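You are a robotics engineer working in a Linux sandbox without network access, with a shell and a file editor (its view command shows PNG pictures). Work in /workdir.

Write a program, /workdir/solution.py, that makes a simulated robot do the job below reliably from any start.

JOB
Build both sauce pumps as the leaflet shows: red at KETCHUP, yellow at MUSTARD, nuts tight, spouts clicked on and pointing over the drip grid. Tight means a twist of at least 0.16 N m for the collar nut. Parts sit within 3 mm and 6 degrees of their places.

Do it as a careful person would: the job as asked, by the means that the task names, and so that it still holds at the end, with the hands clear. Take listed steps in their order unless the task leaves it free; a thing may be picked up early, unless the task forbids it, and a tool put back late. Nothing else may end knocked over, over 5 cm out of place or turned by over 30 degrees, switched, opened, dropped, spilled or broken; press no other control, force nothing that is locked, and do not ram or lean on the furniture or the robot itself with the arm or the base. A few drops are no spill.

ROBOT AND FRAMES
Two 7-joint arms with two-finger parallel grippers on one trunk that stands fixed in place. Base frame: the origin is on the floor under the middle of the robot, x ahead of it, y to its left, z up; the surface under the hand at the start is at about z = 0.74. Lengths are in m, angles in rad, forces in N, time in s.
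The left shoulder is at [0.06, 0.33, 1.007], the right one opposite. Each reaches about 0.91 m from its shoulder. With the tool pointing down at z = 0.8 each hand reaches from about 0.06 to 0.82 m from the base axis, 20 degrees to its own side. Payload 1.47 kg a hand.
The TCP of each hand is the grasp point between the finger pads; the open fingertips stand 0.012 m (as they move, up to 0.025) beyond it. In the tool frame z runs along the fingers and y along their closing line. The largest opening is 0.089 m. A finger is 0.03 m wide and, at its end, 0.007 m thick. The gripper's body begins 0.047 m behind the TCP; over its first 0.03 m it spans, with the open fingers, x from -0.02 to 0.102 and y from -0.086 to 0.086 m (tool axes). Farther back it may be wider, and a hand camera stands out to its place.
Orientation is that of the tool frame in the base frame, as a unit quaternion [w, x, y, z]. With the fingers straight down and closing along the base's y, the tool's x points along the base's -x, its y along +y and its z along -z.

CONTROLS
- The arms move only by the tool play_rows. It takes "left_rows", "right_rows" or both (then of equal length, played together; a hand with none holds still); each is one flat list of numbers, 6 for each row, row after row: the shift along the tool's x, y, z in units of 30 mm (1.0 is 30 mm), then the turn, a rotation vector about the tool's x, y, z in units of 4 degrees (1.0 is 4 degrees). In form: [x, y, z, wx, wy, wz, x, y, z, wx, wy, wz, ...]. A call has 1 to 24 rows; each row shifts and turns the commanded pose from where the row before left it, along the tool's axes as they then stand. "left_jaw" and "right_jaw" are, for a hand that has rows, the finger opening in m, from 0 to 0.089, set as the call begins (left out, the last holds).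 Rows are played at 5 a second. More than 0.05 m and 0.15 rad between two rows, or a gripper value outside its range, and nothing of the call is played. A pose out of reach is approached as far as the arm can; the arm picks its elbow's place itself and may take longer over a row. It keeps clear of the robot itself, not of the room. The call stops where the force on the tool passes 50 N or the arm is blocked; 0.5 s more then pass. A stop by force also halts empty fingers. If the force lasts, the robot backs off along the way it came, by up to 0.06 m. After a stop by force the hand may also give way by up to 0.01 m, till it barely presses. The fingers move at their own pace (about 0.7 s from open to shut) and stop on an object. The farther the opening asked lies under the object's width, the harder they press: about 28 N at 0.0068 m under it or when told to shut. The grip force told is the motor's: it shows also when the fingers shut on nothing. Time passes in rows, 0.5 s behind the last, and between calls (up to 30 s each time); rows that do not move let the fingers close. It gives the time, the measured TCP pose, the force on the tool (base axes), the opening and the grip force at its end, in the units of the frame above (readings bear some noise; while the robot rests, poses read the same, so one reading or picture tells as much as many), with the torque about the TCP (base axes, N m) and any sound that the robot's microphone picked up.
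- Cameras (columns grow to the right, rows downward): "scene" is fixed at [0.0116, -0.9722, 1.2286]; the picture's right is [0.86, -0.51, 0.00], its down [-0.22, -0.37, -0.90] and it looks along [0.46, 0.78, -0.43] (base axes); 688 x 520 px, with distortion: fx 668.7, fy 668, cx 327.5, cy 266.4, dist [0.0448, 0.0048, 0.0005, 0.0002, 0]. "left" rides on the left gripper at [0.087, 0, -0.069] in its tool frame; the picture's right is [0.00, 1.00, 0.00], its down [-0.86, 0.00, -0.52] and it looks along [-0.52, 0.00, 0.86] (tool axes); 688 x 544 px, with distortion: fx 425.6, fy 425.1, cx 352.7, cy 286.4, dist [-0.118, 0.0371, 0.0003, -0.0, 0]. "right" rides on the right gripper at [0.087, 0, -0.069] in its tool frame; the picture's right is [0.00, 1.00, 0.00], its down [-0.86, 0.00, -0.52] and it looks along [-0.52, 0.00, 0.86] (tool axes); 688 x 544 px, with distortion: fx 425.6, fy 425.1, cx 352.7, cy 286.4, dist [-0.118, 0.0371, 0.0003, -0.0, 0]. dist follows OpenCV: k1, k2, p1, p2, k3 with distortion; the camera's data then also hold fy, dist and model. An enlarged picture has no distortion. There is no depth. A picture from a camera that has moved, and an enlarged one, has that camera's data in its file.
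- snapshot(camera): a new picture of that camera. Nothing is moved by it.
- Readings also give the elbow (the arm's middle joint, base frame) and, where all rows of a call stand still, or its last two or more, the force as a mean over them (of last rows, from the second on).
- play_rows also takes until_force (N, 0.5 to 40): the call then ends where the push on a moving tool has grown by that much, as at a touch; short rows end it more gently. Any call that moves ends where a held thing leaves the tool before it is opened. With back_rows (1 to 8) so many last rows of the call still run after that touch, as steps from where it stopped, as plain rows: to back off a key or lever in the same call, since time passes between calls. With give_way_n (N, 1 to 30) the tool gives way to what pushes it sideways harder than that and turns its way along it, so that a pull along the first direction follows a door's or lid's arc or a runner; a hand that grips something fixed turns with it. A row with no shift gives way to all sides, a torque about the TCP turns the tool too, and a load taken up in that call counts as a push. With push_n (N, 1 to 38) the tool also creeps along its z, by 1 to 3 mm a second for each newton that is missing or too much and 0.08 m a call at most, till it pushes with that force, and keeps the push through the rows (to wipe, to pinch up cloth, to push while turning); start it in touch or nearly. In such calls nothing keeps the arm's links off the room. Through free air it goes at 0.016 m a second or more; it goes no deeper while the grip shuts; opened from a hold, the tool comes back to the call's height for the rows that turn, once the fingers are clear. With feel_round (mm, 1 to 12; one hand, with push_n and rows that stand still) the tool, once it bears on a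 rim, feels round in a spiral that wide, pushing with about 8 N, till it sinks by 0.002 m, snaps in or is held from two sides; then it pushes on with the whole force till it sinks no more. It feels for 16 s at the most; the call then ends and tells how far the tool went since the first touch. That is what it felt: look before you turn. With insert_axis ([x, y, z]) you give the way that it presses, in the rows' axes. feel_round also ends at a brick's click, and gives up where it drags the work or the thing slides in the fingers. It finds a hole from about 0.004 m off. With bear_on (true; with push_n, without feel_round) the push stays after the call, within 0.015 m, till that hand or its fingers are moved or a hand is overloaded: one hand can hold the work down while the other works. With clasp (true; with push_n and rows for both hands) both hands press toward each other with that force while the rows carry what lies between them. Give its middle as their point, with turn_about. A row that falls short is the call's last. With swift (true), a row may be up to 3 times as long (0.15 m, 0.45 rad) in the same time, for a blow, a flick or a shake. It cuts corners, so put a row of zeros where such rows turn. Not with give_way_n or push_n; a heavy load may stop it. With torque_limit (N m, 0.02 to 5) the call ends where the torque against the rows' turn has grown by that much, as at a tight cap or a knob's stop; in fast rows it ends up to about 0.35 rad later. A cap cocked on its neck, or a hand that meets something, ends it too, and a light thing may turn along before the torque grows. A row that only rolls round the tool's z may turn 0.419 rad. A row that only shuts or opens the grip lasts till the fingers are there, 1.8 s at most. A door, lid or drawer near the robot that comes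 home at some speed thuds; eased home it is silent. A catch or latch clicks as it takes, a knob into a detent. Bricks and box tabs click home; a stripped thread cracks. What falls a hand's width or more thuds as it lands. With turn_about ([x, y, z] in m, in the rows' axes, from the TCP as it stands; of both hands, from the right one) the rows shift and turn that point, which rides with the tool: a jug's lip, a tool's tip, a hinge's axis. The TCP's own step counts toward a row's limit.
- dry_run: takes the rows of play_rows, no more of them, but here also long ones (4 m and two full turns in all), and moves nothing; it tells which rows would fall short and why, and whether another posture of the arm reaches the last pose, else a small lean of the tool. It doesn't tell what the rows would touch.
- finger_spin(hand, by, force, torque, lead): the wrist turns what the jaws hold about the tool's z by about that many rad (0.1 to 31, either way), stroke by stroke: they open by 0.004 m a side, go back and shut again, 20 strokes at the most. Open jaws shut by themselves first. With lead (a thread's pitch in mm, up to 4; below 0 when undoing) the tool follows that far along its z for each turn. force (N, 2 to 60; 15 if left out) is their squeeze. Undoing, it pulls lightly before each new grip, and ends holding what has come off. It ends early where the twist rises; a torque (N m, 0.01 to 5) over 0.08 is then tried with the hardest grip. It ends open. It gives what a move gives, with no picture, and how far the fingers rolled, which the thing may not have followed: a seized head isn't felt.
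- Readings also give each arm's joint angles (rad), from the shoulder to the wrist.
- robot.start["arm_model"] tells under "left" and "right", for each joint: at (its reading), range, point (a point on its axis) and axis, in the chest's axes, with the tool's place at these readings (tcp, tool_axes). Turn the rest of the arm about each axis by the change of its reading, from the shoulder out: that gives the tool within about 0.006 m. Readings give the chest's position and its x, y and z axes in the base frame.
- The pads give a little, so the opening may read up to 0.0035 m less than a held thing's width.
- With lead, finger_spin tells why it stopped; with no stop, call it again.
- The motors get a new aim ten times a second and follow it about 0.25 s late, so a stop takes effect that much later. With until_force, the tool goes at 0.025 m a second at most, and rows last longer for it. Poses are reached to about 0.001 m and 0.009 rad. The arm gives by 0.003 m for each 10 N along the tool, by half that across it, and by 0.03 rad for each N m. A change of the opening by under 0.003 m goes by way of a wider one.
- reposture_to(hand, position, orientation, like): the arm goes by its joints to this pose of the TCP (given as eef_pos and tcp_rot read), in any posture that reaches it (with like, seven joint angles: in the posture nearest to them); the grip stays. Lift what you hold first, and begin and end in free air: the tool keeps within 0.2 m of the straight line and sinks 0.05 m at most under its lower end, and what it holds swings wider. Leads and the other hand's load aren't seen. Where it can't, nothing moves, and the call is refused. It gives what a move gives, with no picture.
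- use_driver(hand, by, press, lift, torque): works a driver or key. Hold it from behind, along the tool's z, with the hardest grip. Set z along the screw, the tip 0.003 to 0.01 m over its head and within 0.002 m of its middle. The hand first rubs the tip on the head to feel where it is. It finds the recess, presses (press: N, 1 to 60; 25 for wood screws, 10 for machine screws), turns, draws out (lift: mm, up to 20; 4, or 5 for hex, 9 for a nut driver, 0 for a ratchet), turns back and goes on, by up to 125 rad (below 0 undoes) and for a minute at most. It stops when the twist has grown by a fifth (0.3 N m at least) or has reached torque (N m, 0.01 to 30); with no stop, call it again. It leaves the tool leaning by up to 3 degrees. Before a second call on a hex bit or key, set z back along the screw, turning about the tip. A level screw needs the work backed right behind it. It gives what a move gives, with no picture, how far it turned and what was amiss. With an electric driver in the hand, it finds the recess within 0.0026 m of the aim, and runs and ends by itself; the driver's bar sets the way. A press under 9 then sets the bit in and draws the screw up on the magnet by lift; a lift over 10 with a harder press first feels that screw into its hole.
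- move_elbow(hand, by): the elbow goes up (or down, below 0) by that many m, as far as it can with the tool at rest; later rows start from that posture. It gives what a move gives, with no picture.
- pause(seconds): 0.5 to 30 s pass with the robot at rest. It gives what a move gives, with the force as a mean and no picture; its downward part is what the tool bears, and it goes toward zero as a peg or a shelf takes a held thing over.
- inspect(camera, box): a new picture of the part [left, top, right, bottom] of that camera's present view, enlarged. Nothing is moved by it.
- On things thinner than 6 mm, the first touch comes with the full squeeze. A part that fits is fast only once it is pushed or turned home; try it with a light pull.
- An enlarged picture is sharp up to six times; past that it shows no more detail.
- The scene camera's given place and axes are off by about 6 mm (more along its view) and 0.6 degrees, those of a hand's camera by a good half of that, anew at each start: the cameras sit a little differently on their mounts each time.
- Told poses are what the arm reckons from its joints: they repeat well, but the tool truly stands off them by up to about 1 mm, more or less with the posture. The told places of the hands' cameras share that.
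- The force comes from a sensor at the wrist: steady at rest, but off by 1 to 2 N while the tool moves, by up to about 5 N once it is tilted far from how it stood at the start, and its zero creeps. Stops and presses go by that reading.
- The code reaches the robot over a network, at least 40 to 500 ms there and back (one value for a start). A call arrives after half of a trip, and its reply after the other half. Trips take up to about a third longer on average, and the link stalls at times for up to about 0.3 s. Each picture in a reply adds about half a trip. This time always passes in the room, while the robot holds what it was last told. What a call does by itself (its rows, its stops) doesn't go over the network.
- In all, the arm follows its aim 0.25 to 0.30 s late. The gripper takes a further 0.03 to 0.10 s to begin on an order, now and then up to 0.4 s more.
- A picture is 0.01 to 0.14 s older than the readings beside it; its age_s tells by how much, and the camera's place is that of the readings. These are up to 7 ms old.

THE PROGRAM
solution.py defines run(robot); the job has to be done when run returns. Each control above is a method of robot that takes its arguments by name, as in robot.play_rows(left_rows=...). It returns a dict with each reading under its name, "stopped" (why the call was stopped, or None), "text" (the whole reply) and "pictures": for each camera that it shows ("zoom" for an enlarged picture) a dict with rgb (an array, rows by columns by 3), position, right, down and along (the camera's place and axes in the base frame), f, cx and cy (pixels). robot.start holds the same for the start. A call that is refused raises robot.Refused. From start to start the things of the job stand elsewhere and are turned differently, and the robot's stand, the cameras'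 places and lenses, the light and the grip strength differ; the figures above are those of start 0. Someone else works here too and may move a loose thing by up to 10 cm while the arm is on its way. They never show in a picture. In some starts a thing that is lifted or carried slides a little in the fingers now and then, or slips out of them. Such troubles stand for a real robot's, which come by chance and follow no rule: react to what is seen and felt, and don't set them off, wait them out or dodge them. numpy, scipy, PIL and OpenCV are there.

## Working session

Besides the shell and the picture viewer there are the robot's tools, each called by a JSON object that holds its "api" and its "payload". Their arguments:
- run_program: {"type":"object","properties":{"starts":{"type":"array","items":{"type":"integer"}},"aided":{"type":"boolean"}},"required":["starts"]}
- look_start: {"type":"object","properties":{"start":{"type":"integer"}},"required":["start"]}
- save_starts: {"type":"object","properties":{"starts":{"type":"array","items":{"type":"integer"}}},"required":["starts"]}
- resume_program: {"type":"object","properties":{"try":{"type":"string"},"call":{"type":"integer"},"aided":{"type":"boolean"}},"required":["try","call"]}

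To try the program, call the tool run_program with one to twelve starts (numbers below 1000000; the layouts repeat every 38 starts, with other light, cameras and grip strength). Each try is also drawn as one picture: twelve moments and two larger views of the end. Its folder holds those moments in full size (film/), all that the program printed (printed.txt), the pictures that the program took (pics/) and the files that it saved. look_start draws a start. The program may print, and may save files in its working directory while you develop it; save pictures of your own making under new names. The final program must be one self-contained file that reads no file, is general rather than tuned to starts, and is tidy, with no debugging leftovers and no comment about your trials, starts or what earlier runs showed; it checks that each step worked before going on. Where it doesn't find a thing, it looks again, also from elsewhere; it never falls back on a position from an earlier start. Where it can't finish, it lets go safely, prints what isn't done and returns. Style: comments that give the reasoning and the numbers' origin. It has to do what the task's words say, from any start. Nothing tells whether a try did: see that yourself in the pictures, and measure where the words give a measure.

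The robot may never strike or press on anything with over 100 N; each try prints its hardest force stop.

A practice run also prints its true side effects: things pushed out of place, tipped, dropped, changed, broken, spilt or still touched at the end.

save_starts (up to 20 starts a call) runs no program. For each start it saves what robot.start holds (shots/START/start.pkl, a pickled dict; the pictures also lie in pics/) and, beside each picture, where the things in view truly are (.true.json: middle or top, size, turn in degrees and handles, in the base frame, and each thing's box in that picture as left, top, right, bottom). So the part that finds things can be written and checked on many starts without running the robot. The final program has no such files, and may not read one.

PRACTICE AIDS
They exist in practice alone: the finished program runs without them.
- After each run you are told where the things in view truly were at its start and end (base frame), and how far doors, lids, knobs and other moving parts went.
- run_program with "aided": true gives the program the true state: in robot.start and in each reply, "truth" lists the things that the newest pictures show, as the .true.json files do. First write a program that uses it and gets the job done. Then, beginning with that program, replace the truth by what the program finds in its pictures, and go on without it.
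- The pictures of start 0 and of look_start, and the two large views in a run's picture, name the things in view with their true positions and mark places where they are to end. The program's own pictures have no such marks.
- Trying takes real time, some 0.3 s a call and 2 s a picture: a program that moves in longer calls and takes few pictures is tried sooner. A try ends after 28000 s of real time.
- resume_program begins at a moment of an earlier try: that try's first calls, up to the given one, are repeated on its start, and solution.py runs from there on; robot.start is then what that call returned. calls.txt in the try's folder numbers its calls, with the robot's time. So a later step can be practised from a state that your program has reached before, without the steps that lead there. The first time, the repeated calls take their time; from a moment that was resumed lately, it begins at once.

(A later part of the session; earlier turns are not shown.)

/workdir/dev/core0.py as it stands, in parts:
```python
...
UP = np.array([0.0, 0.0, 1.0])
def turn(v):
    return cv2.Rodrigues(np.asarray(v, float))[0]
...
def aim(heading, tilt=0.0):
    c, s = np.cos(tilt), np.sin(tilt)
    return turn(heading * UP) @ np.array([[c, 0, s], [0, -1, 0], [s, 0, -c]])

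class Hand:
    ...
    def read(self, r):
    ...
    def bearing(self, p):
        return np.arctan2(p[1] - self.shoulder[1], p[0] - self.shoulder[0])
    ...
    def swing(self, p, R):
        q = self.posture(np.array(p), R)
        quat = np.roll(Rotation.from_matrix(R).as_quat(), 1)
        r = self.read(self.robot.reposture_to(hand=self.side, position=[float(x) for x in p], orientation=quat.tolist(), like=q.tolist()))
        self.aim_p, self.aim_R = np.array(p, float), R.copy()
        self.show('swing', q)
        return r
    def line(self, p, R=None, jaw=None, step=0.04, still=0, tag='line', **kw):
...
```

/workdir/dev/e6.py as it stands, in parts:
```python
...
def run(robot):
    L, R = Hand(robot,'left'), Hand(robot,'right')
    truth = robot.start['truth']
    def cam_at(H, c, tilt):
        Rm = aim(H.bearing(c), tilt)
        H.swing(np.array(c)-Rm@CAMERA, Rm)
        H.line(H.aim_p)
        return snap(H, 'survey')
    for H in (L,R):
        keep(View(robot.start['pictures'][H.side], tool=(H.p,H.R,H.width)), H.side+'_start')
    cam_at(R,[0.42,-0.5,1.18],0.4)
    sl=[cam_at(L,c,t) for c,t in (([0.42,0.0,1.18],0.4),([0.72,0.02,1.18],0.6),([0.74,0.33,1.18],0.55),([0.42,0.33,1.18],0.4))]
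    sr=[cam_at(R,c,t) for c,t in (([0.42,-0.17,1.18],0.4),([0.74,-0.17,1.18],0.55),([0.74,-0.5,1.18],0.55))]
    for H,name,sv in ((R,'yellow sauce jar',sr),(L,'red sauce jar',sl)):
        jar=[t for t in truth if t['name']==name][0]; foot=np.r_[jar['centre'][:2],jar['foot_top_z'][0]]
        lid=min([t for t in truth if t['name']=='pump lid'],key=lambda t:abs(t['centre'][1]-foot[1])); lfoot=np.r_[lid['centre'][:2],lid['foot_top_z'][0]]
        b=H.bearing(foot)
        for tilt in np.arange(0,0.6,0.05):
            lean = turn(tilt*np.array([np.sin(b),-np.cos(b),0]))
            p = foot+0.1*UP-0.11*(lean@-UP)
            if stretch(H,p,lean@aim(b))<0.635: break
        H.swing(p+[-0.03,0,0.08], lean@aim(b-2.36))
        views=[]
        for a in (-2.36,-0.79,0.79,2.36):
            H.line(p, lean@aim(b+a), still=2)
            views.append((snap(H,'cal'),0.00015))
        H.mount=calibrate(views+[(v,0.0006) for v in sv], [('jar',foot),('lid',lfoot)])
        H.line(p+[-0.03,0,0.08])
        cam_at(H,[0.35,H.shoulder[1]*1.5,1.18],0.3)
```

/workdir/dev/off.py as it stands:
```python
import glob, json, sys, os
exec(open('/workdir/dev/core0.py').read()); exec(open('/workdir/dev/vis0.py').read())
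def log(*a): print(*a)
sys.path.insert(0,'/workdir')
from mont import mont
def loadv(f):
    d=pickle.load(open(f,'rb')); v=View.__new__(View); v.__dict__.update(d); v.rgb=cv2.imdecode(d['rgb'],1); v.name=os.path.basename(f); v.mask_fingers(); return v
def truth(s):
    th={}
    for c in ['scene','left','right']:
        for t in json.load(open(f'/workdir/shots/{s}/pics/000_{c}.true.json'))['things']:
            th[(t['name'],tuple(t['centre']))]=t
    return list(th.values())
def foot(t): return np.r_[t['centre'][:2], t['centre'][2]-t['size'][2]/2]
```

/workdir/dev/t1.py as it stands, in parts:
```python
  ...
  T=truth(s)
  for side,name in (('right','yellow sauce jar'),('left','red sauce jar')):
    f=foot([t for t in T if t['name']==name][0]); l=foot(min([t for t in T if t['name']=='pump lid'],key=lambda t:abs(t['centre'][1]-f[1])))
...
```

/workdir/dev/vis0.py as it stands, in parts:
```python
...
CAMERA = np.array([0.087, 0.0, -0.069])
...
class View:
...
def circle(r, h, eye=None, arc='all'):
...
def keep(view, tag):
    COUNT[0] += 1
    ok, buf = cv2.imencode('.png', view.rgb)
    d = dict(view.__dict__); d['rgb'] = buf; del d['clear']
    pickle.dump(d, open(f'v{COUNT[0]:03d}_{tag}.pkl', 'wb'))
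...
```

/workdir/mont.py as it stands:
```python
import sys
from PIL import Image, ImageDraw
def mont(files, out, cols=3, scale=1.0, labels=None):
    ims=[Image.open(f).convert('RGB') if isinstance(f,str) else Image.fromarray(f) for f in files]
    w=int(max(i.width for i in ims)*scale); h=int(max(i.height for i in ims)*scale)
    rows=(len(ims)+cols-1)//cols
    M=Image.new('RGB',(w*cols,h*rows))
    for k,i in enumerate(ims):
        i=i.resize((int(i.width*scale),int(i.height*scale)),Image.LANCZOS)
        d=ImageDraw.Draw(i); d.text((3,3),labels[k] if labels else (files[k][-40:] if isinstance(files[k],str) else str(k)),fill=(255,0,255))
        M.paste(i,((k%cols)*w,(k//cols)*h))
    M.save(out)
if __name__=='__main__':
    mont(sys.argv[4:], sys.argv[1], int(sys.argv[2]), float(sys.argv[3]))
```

View /workdir/start0/pics/000_scene.png

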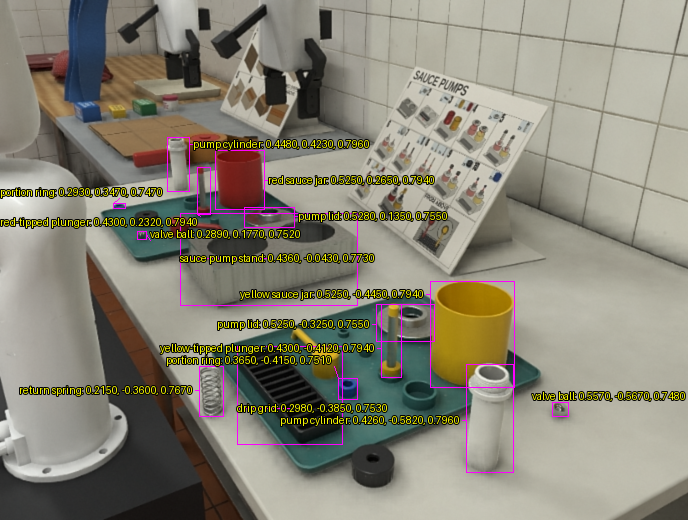

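```bash
cd /workdir && cat dev/mv.py && python3 dev/mv.py runs/008_start0 'survey|start' 3 0.9 && cp v/m1.png v/m2.png && python3 dev/mv.py runs/008_start17 'survey|start' 3 0.9
```

```text
exec(open('/workdir/dev/off.py').read())
d=sys.argv[1]; pat=sys.argv[2] if len(sys.argv)>2 else ''; cols=int(sys.argv[3]) if len(sys.argv)>3 else 5; sc=float(sys.argv[4]) if len(sys.argv)>4 else 0.5
import re
fs=[f for f in sorted(glob.glob(d+'/v*.pkl')) if re.search(pat,os.path.basename(f))]
mont([loadv(f).rgb for f in fs],'v/m1.png',cols,sc,[os.path.basename(f) for f in fs])
```

View /workdir/v/m2.png

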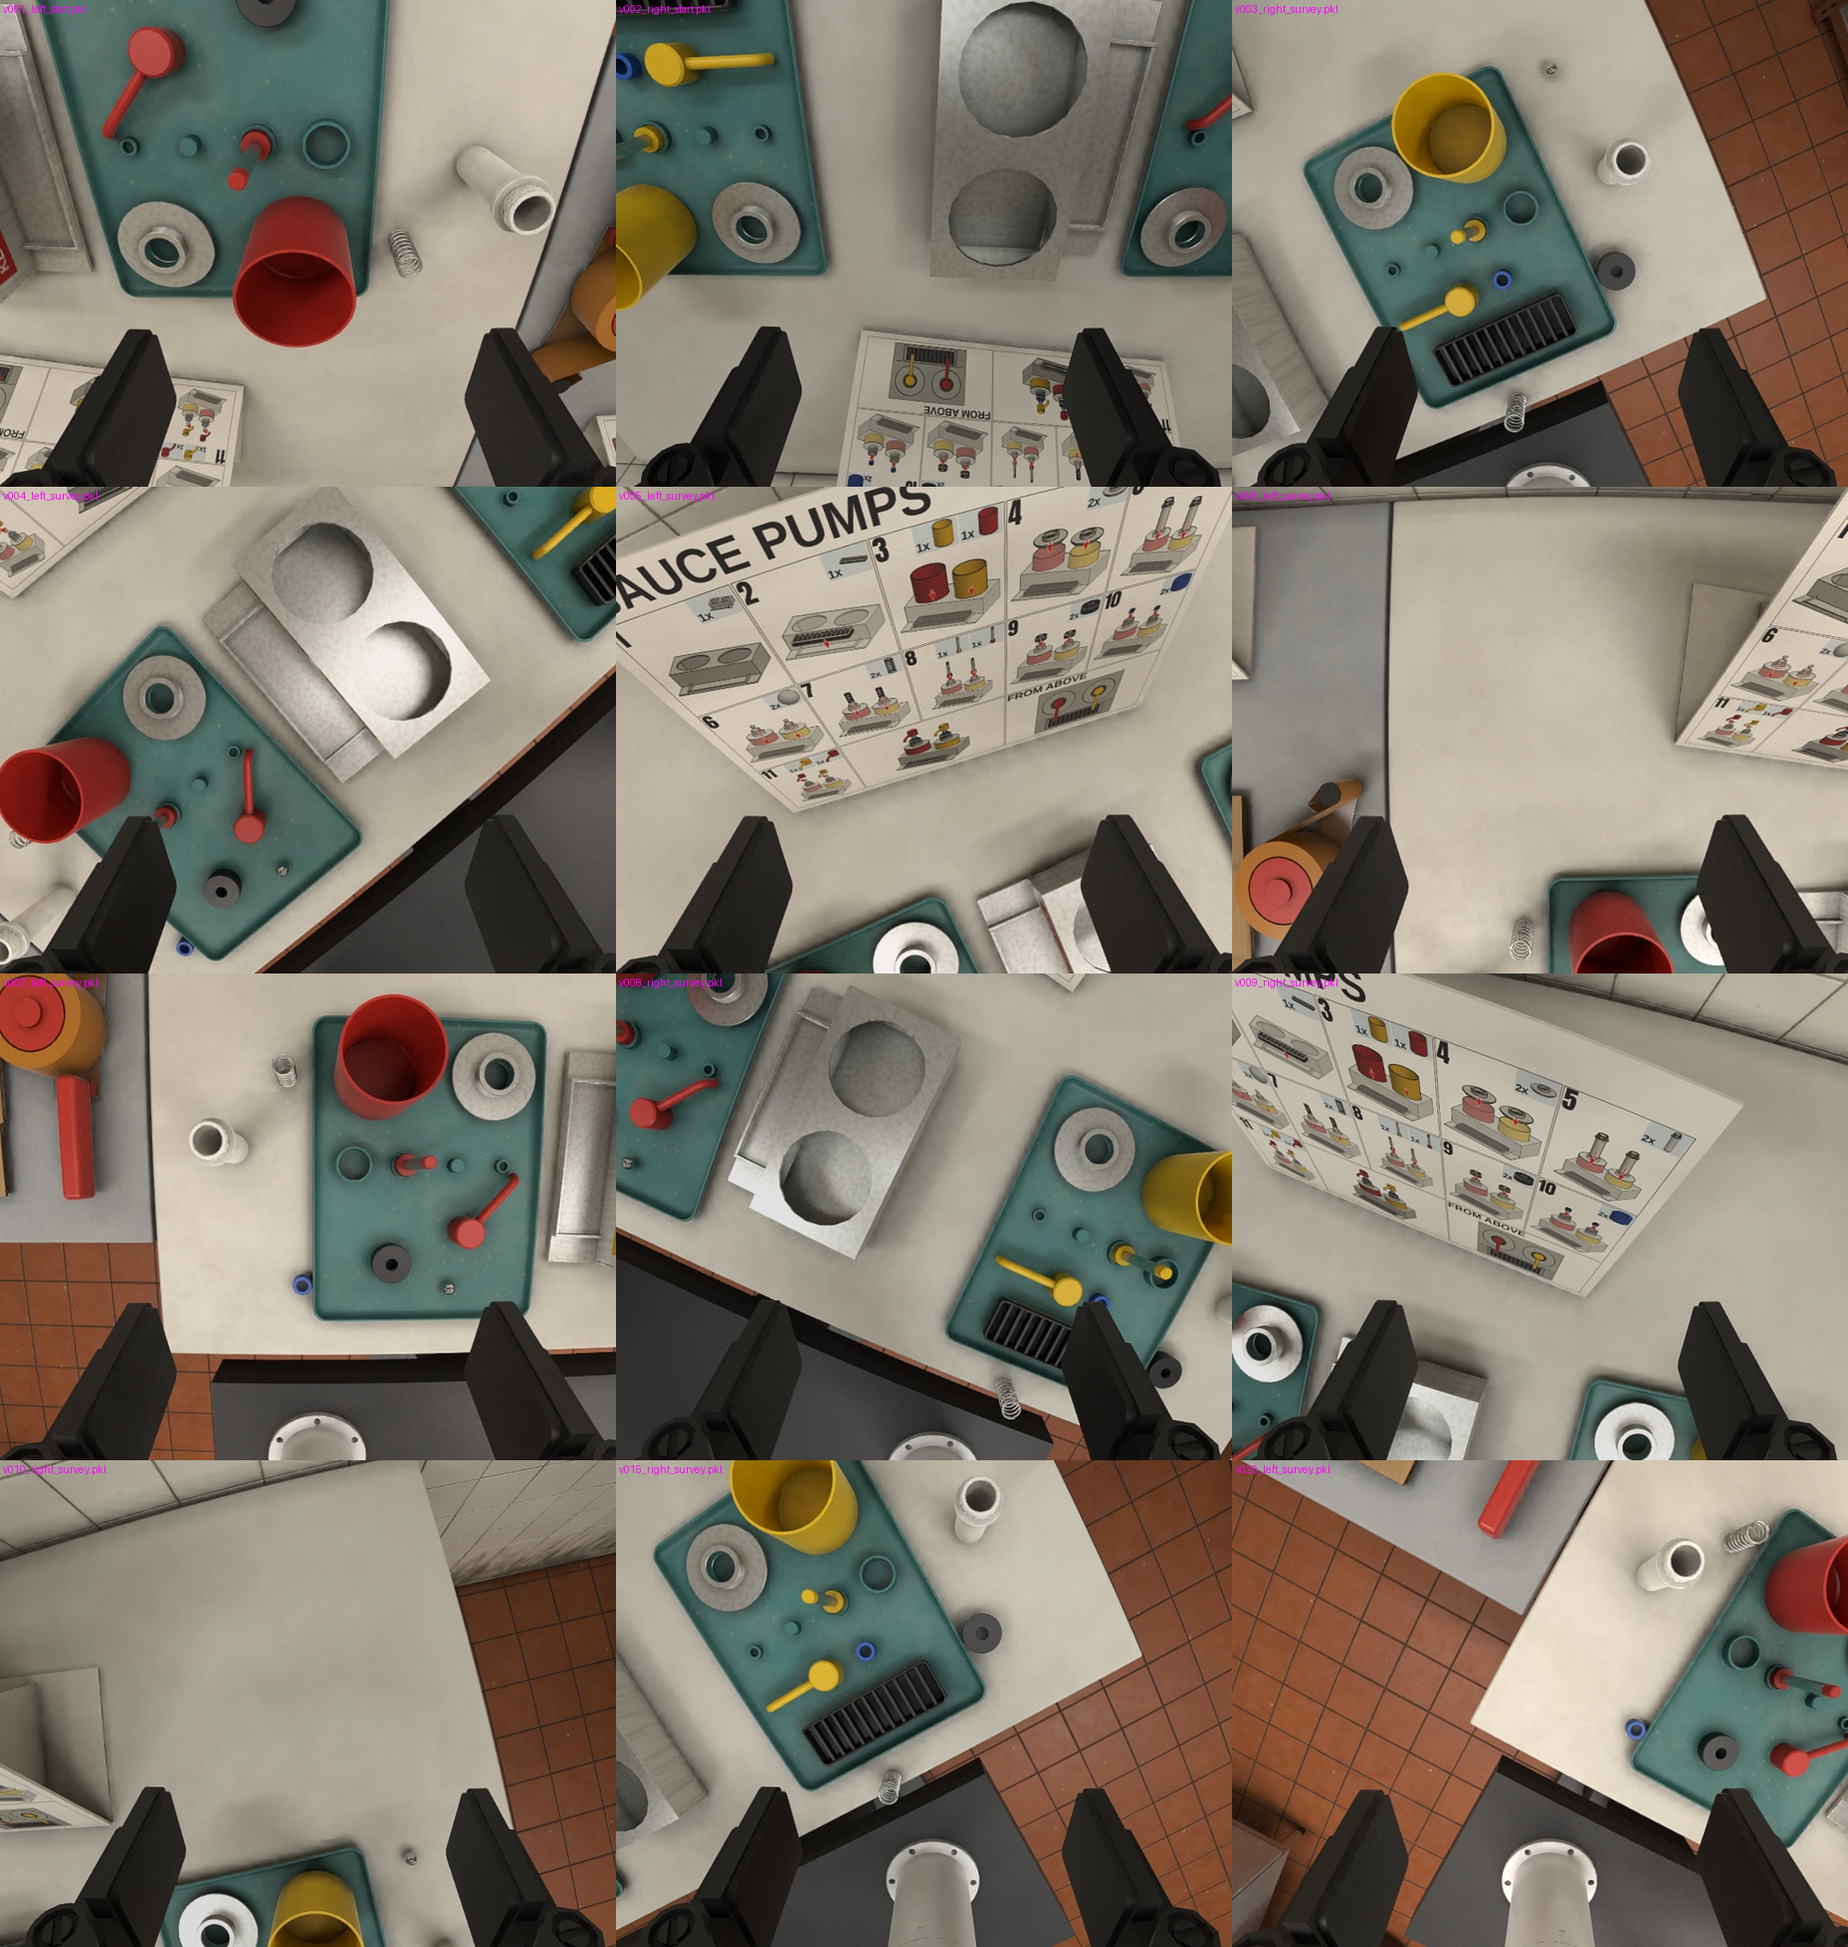

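```bash
cd /workdir && cat > dev/lay.py <<'E'
exec(open('/workdir/dev/off.py').read())
ims=[]
for s in range(20):
    img=np.full((480,600,3),255,np.uint8)
    f=lambda p:(int((0.7-p[1])*400),int((1.15-p[0])*400))
    for y in (0.33,-0.33):
        cv2.circle(img,f((0.06,y)),int(0.72*400),(200,200,200),1); cv2.circle(img,f((0.06,y)),3,(0,0,0),-1)
    for t in truth(s):
        n=t['name']; col=(200,0,0) if 'red' in n else (200,170,0) if 'yellow' in n else (0,0,255) if 'portion' in n else (0,0,0)
        c=np.array(t['centre'][:2]); a=np.radians(t['yaw']); R2=np.array([[np.cos(a),-np.sin(a)],[np.sin(a),np.cos(a)]])
        if any(k in n for k in('jar','lid','cyl','ball','spring','plunger','nut','ring')):
            cv2.circle(img,f(c),int(t['size'][0]*200),col,1)
            cv2.putText(img,n.split()[-1][:2],f(c),0,0.35,col)
        else:
            P=[f(c+R2@(np.array(t['size'][:2])/2*k)) for k in ([1,1],[1,-1],[-1,-1],[-1,1])]
            cv2.polylines(img,[np.array(P)],True,col,1)
            if 'stand' in n:
                for k,cc in((-1,(200,0,0)),(1,(200,170,0))): cv2.circle(img,f(c+R2@[k*0.0597,0.0305]),19,cc,1)
            elif not any(k in n for k in ('spout','grid')): cv2.putText(img,n[:12],f(c),0,0.35,col)
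    ims.append(img)
mont(ims,'v/lay.png',5,0.66,[str(i) for i in range(20)])
E
python3 dev/lay.py
```

```text
(no output)
```

View /workdir/v/lay.png

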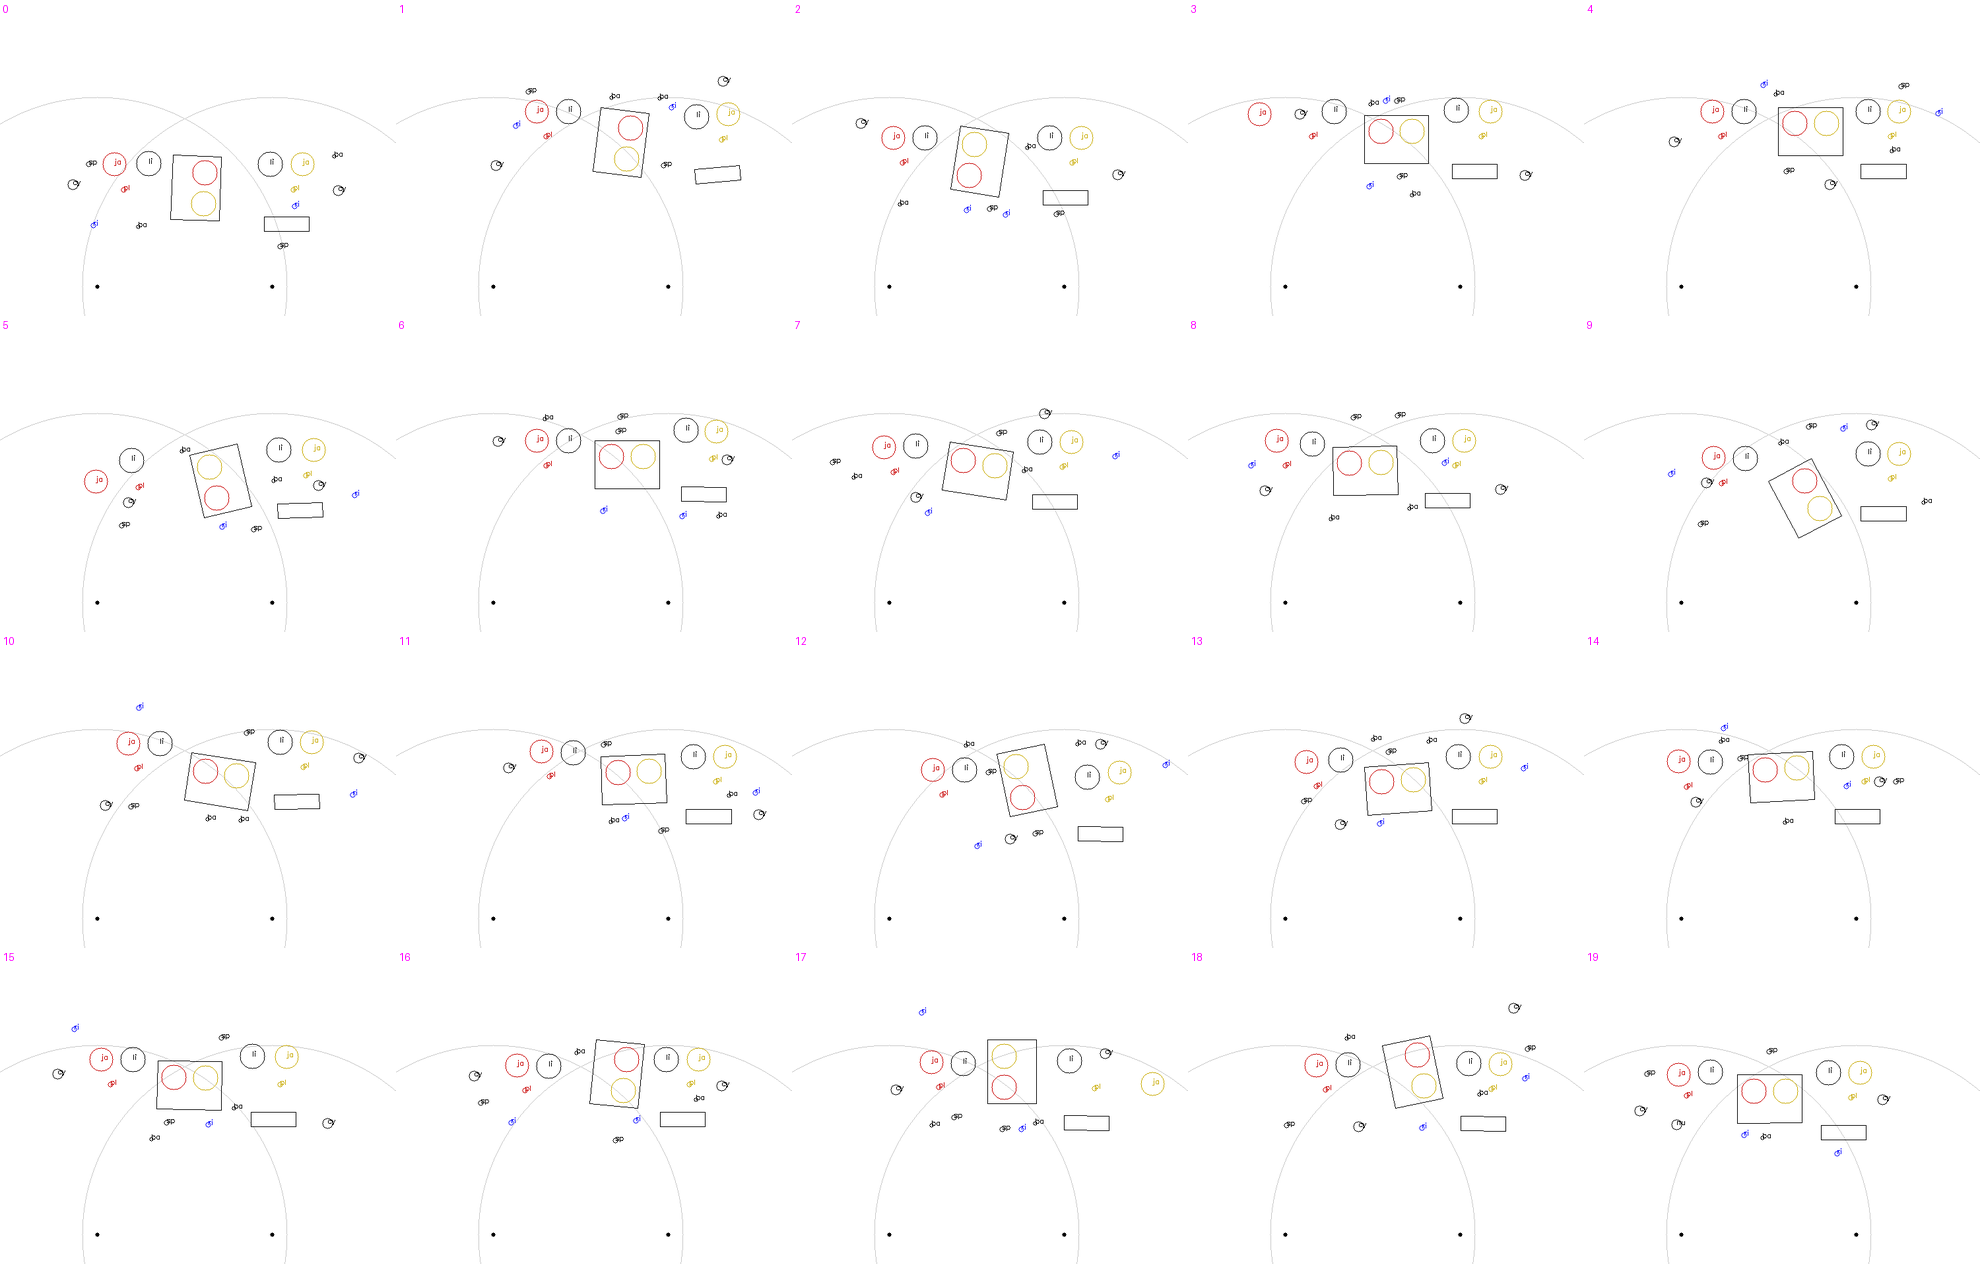

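```bash
cd /workdir && cat > dev/e15.py <<'E'
def stretch(H, p, R):
    z = R[:, 2]; d = p - 0.2468 * z - H.shoulder
    along = d @ z
    return np.hypot(along, np.sqrt(d @ d - along ** 2) - 0.076)
def run(robot):
    L, R = Hand(robot,'left'), Hand(robot,'right')
    pickle.dump({k:v for k,v in robot.start.items()}, open('start.pkl','wb'))
    T=list(robot.start['truth'])
    def shot(H,tag):
        r = robot.snapshot(camera=H.side)
        v = View(r['pictures'][H.side], np.zeros(6), (H.p, H.R, H.width)); keep(v, H.side + '_' + tag)
        for t in r.get('truth',[]):
            if not any(t['name']==u['name'] and np.linalg.norm(np.subtract(t['centre'],u['centre']))<0.003 for u in T): T.append(t)
        return v
    def cam_at(H, c, tilt):
        c=np.r_[c,1.19]
        Rm = aim(H.bearing(c), tilt)
        H.swing(c-Rm@CAMERA, Rm)
        H.read(robot.pause(seconds=0.5))
        return shot(H, 'survey')
    def park(H):
        s=np.sign(H.shoulder[1]); H.swing([0.27,0.58*s,1.13],aim(0.9*s))
    def cal(H,name):
        jar=[t for t in T if t['name']==name][-1]; foot=np.r_[jar['centre'][:2],jar['foot_top_z'][0]]
        b=H.bearing(foot)
        for tilt in np.arange(0,0.6,0.05):
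            lean = turn(tilt*np.array([np.sin(b),-np.cos(b),0]))
            p = foot+0.1*UP-0.10*(lean@-UP)
            if stretch(H,p,lean@aim(b))<0.63: break
        up=p+0.12*UP-0.06*np.array([np.cos(b),np.sin(b),0])
        H.swing(up, lean@aim(b-2.36))
        for a in (-2.36,-0.79,0.79,2.36):
            H.line(p, lean@aim(b+a), still=2)
            shot(H,'cal')
        H.line(up)
    park(L)
    for c,t in (((0.38,-0.56),.45),((0.56,-0.58),.55),((0.74,-0.56),.6),((0.74,-0.32),.6),((0.56,-0.32),.55),((0.38,-0.32),.45),((0.38,-0.08),.45),((0.72,-0.08),.6)): cam_at(R,c,t)
    cal(R,'yellow sauce jar'); park(R)
    for c,t in (((0.38,0.40),.45),((0.56,0.40),.55),((0.74,0.38),.6),((0.74,0.16),.6),((0.56,-0.08),.55),((0.56,0.16),.55),((0.38,0.16),.45)): cam_at(L,c,t)
    cal(L,'red sauce jar'); park(L)
    pickle.dump(T,open('truth.pkl','wb'))
E
cat dev/core0.py dev/vis0.py dev/e15.py > solution.py
```

```text
(no output)
```

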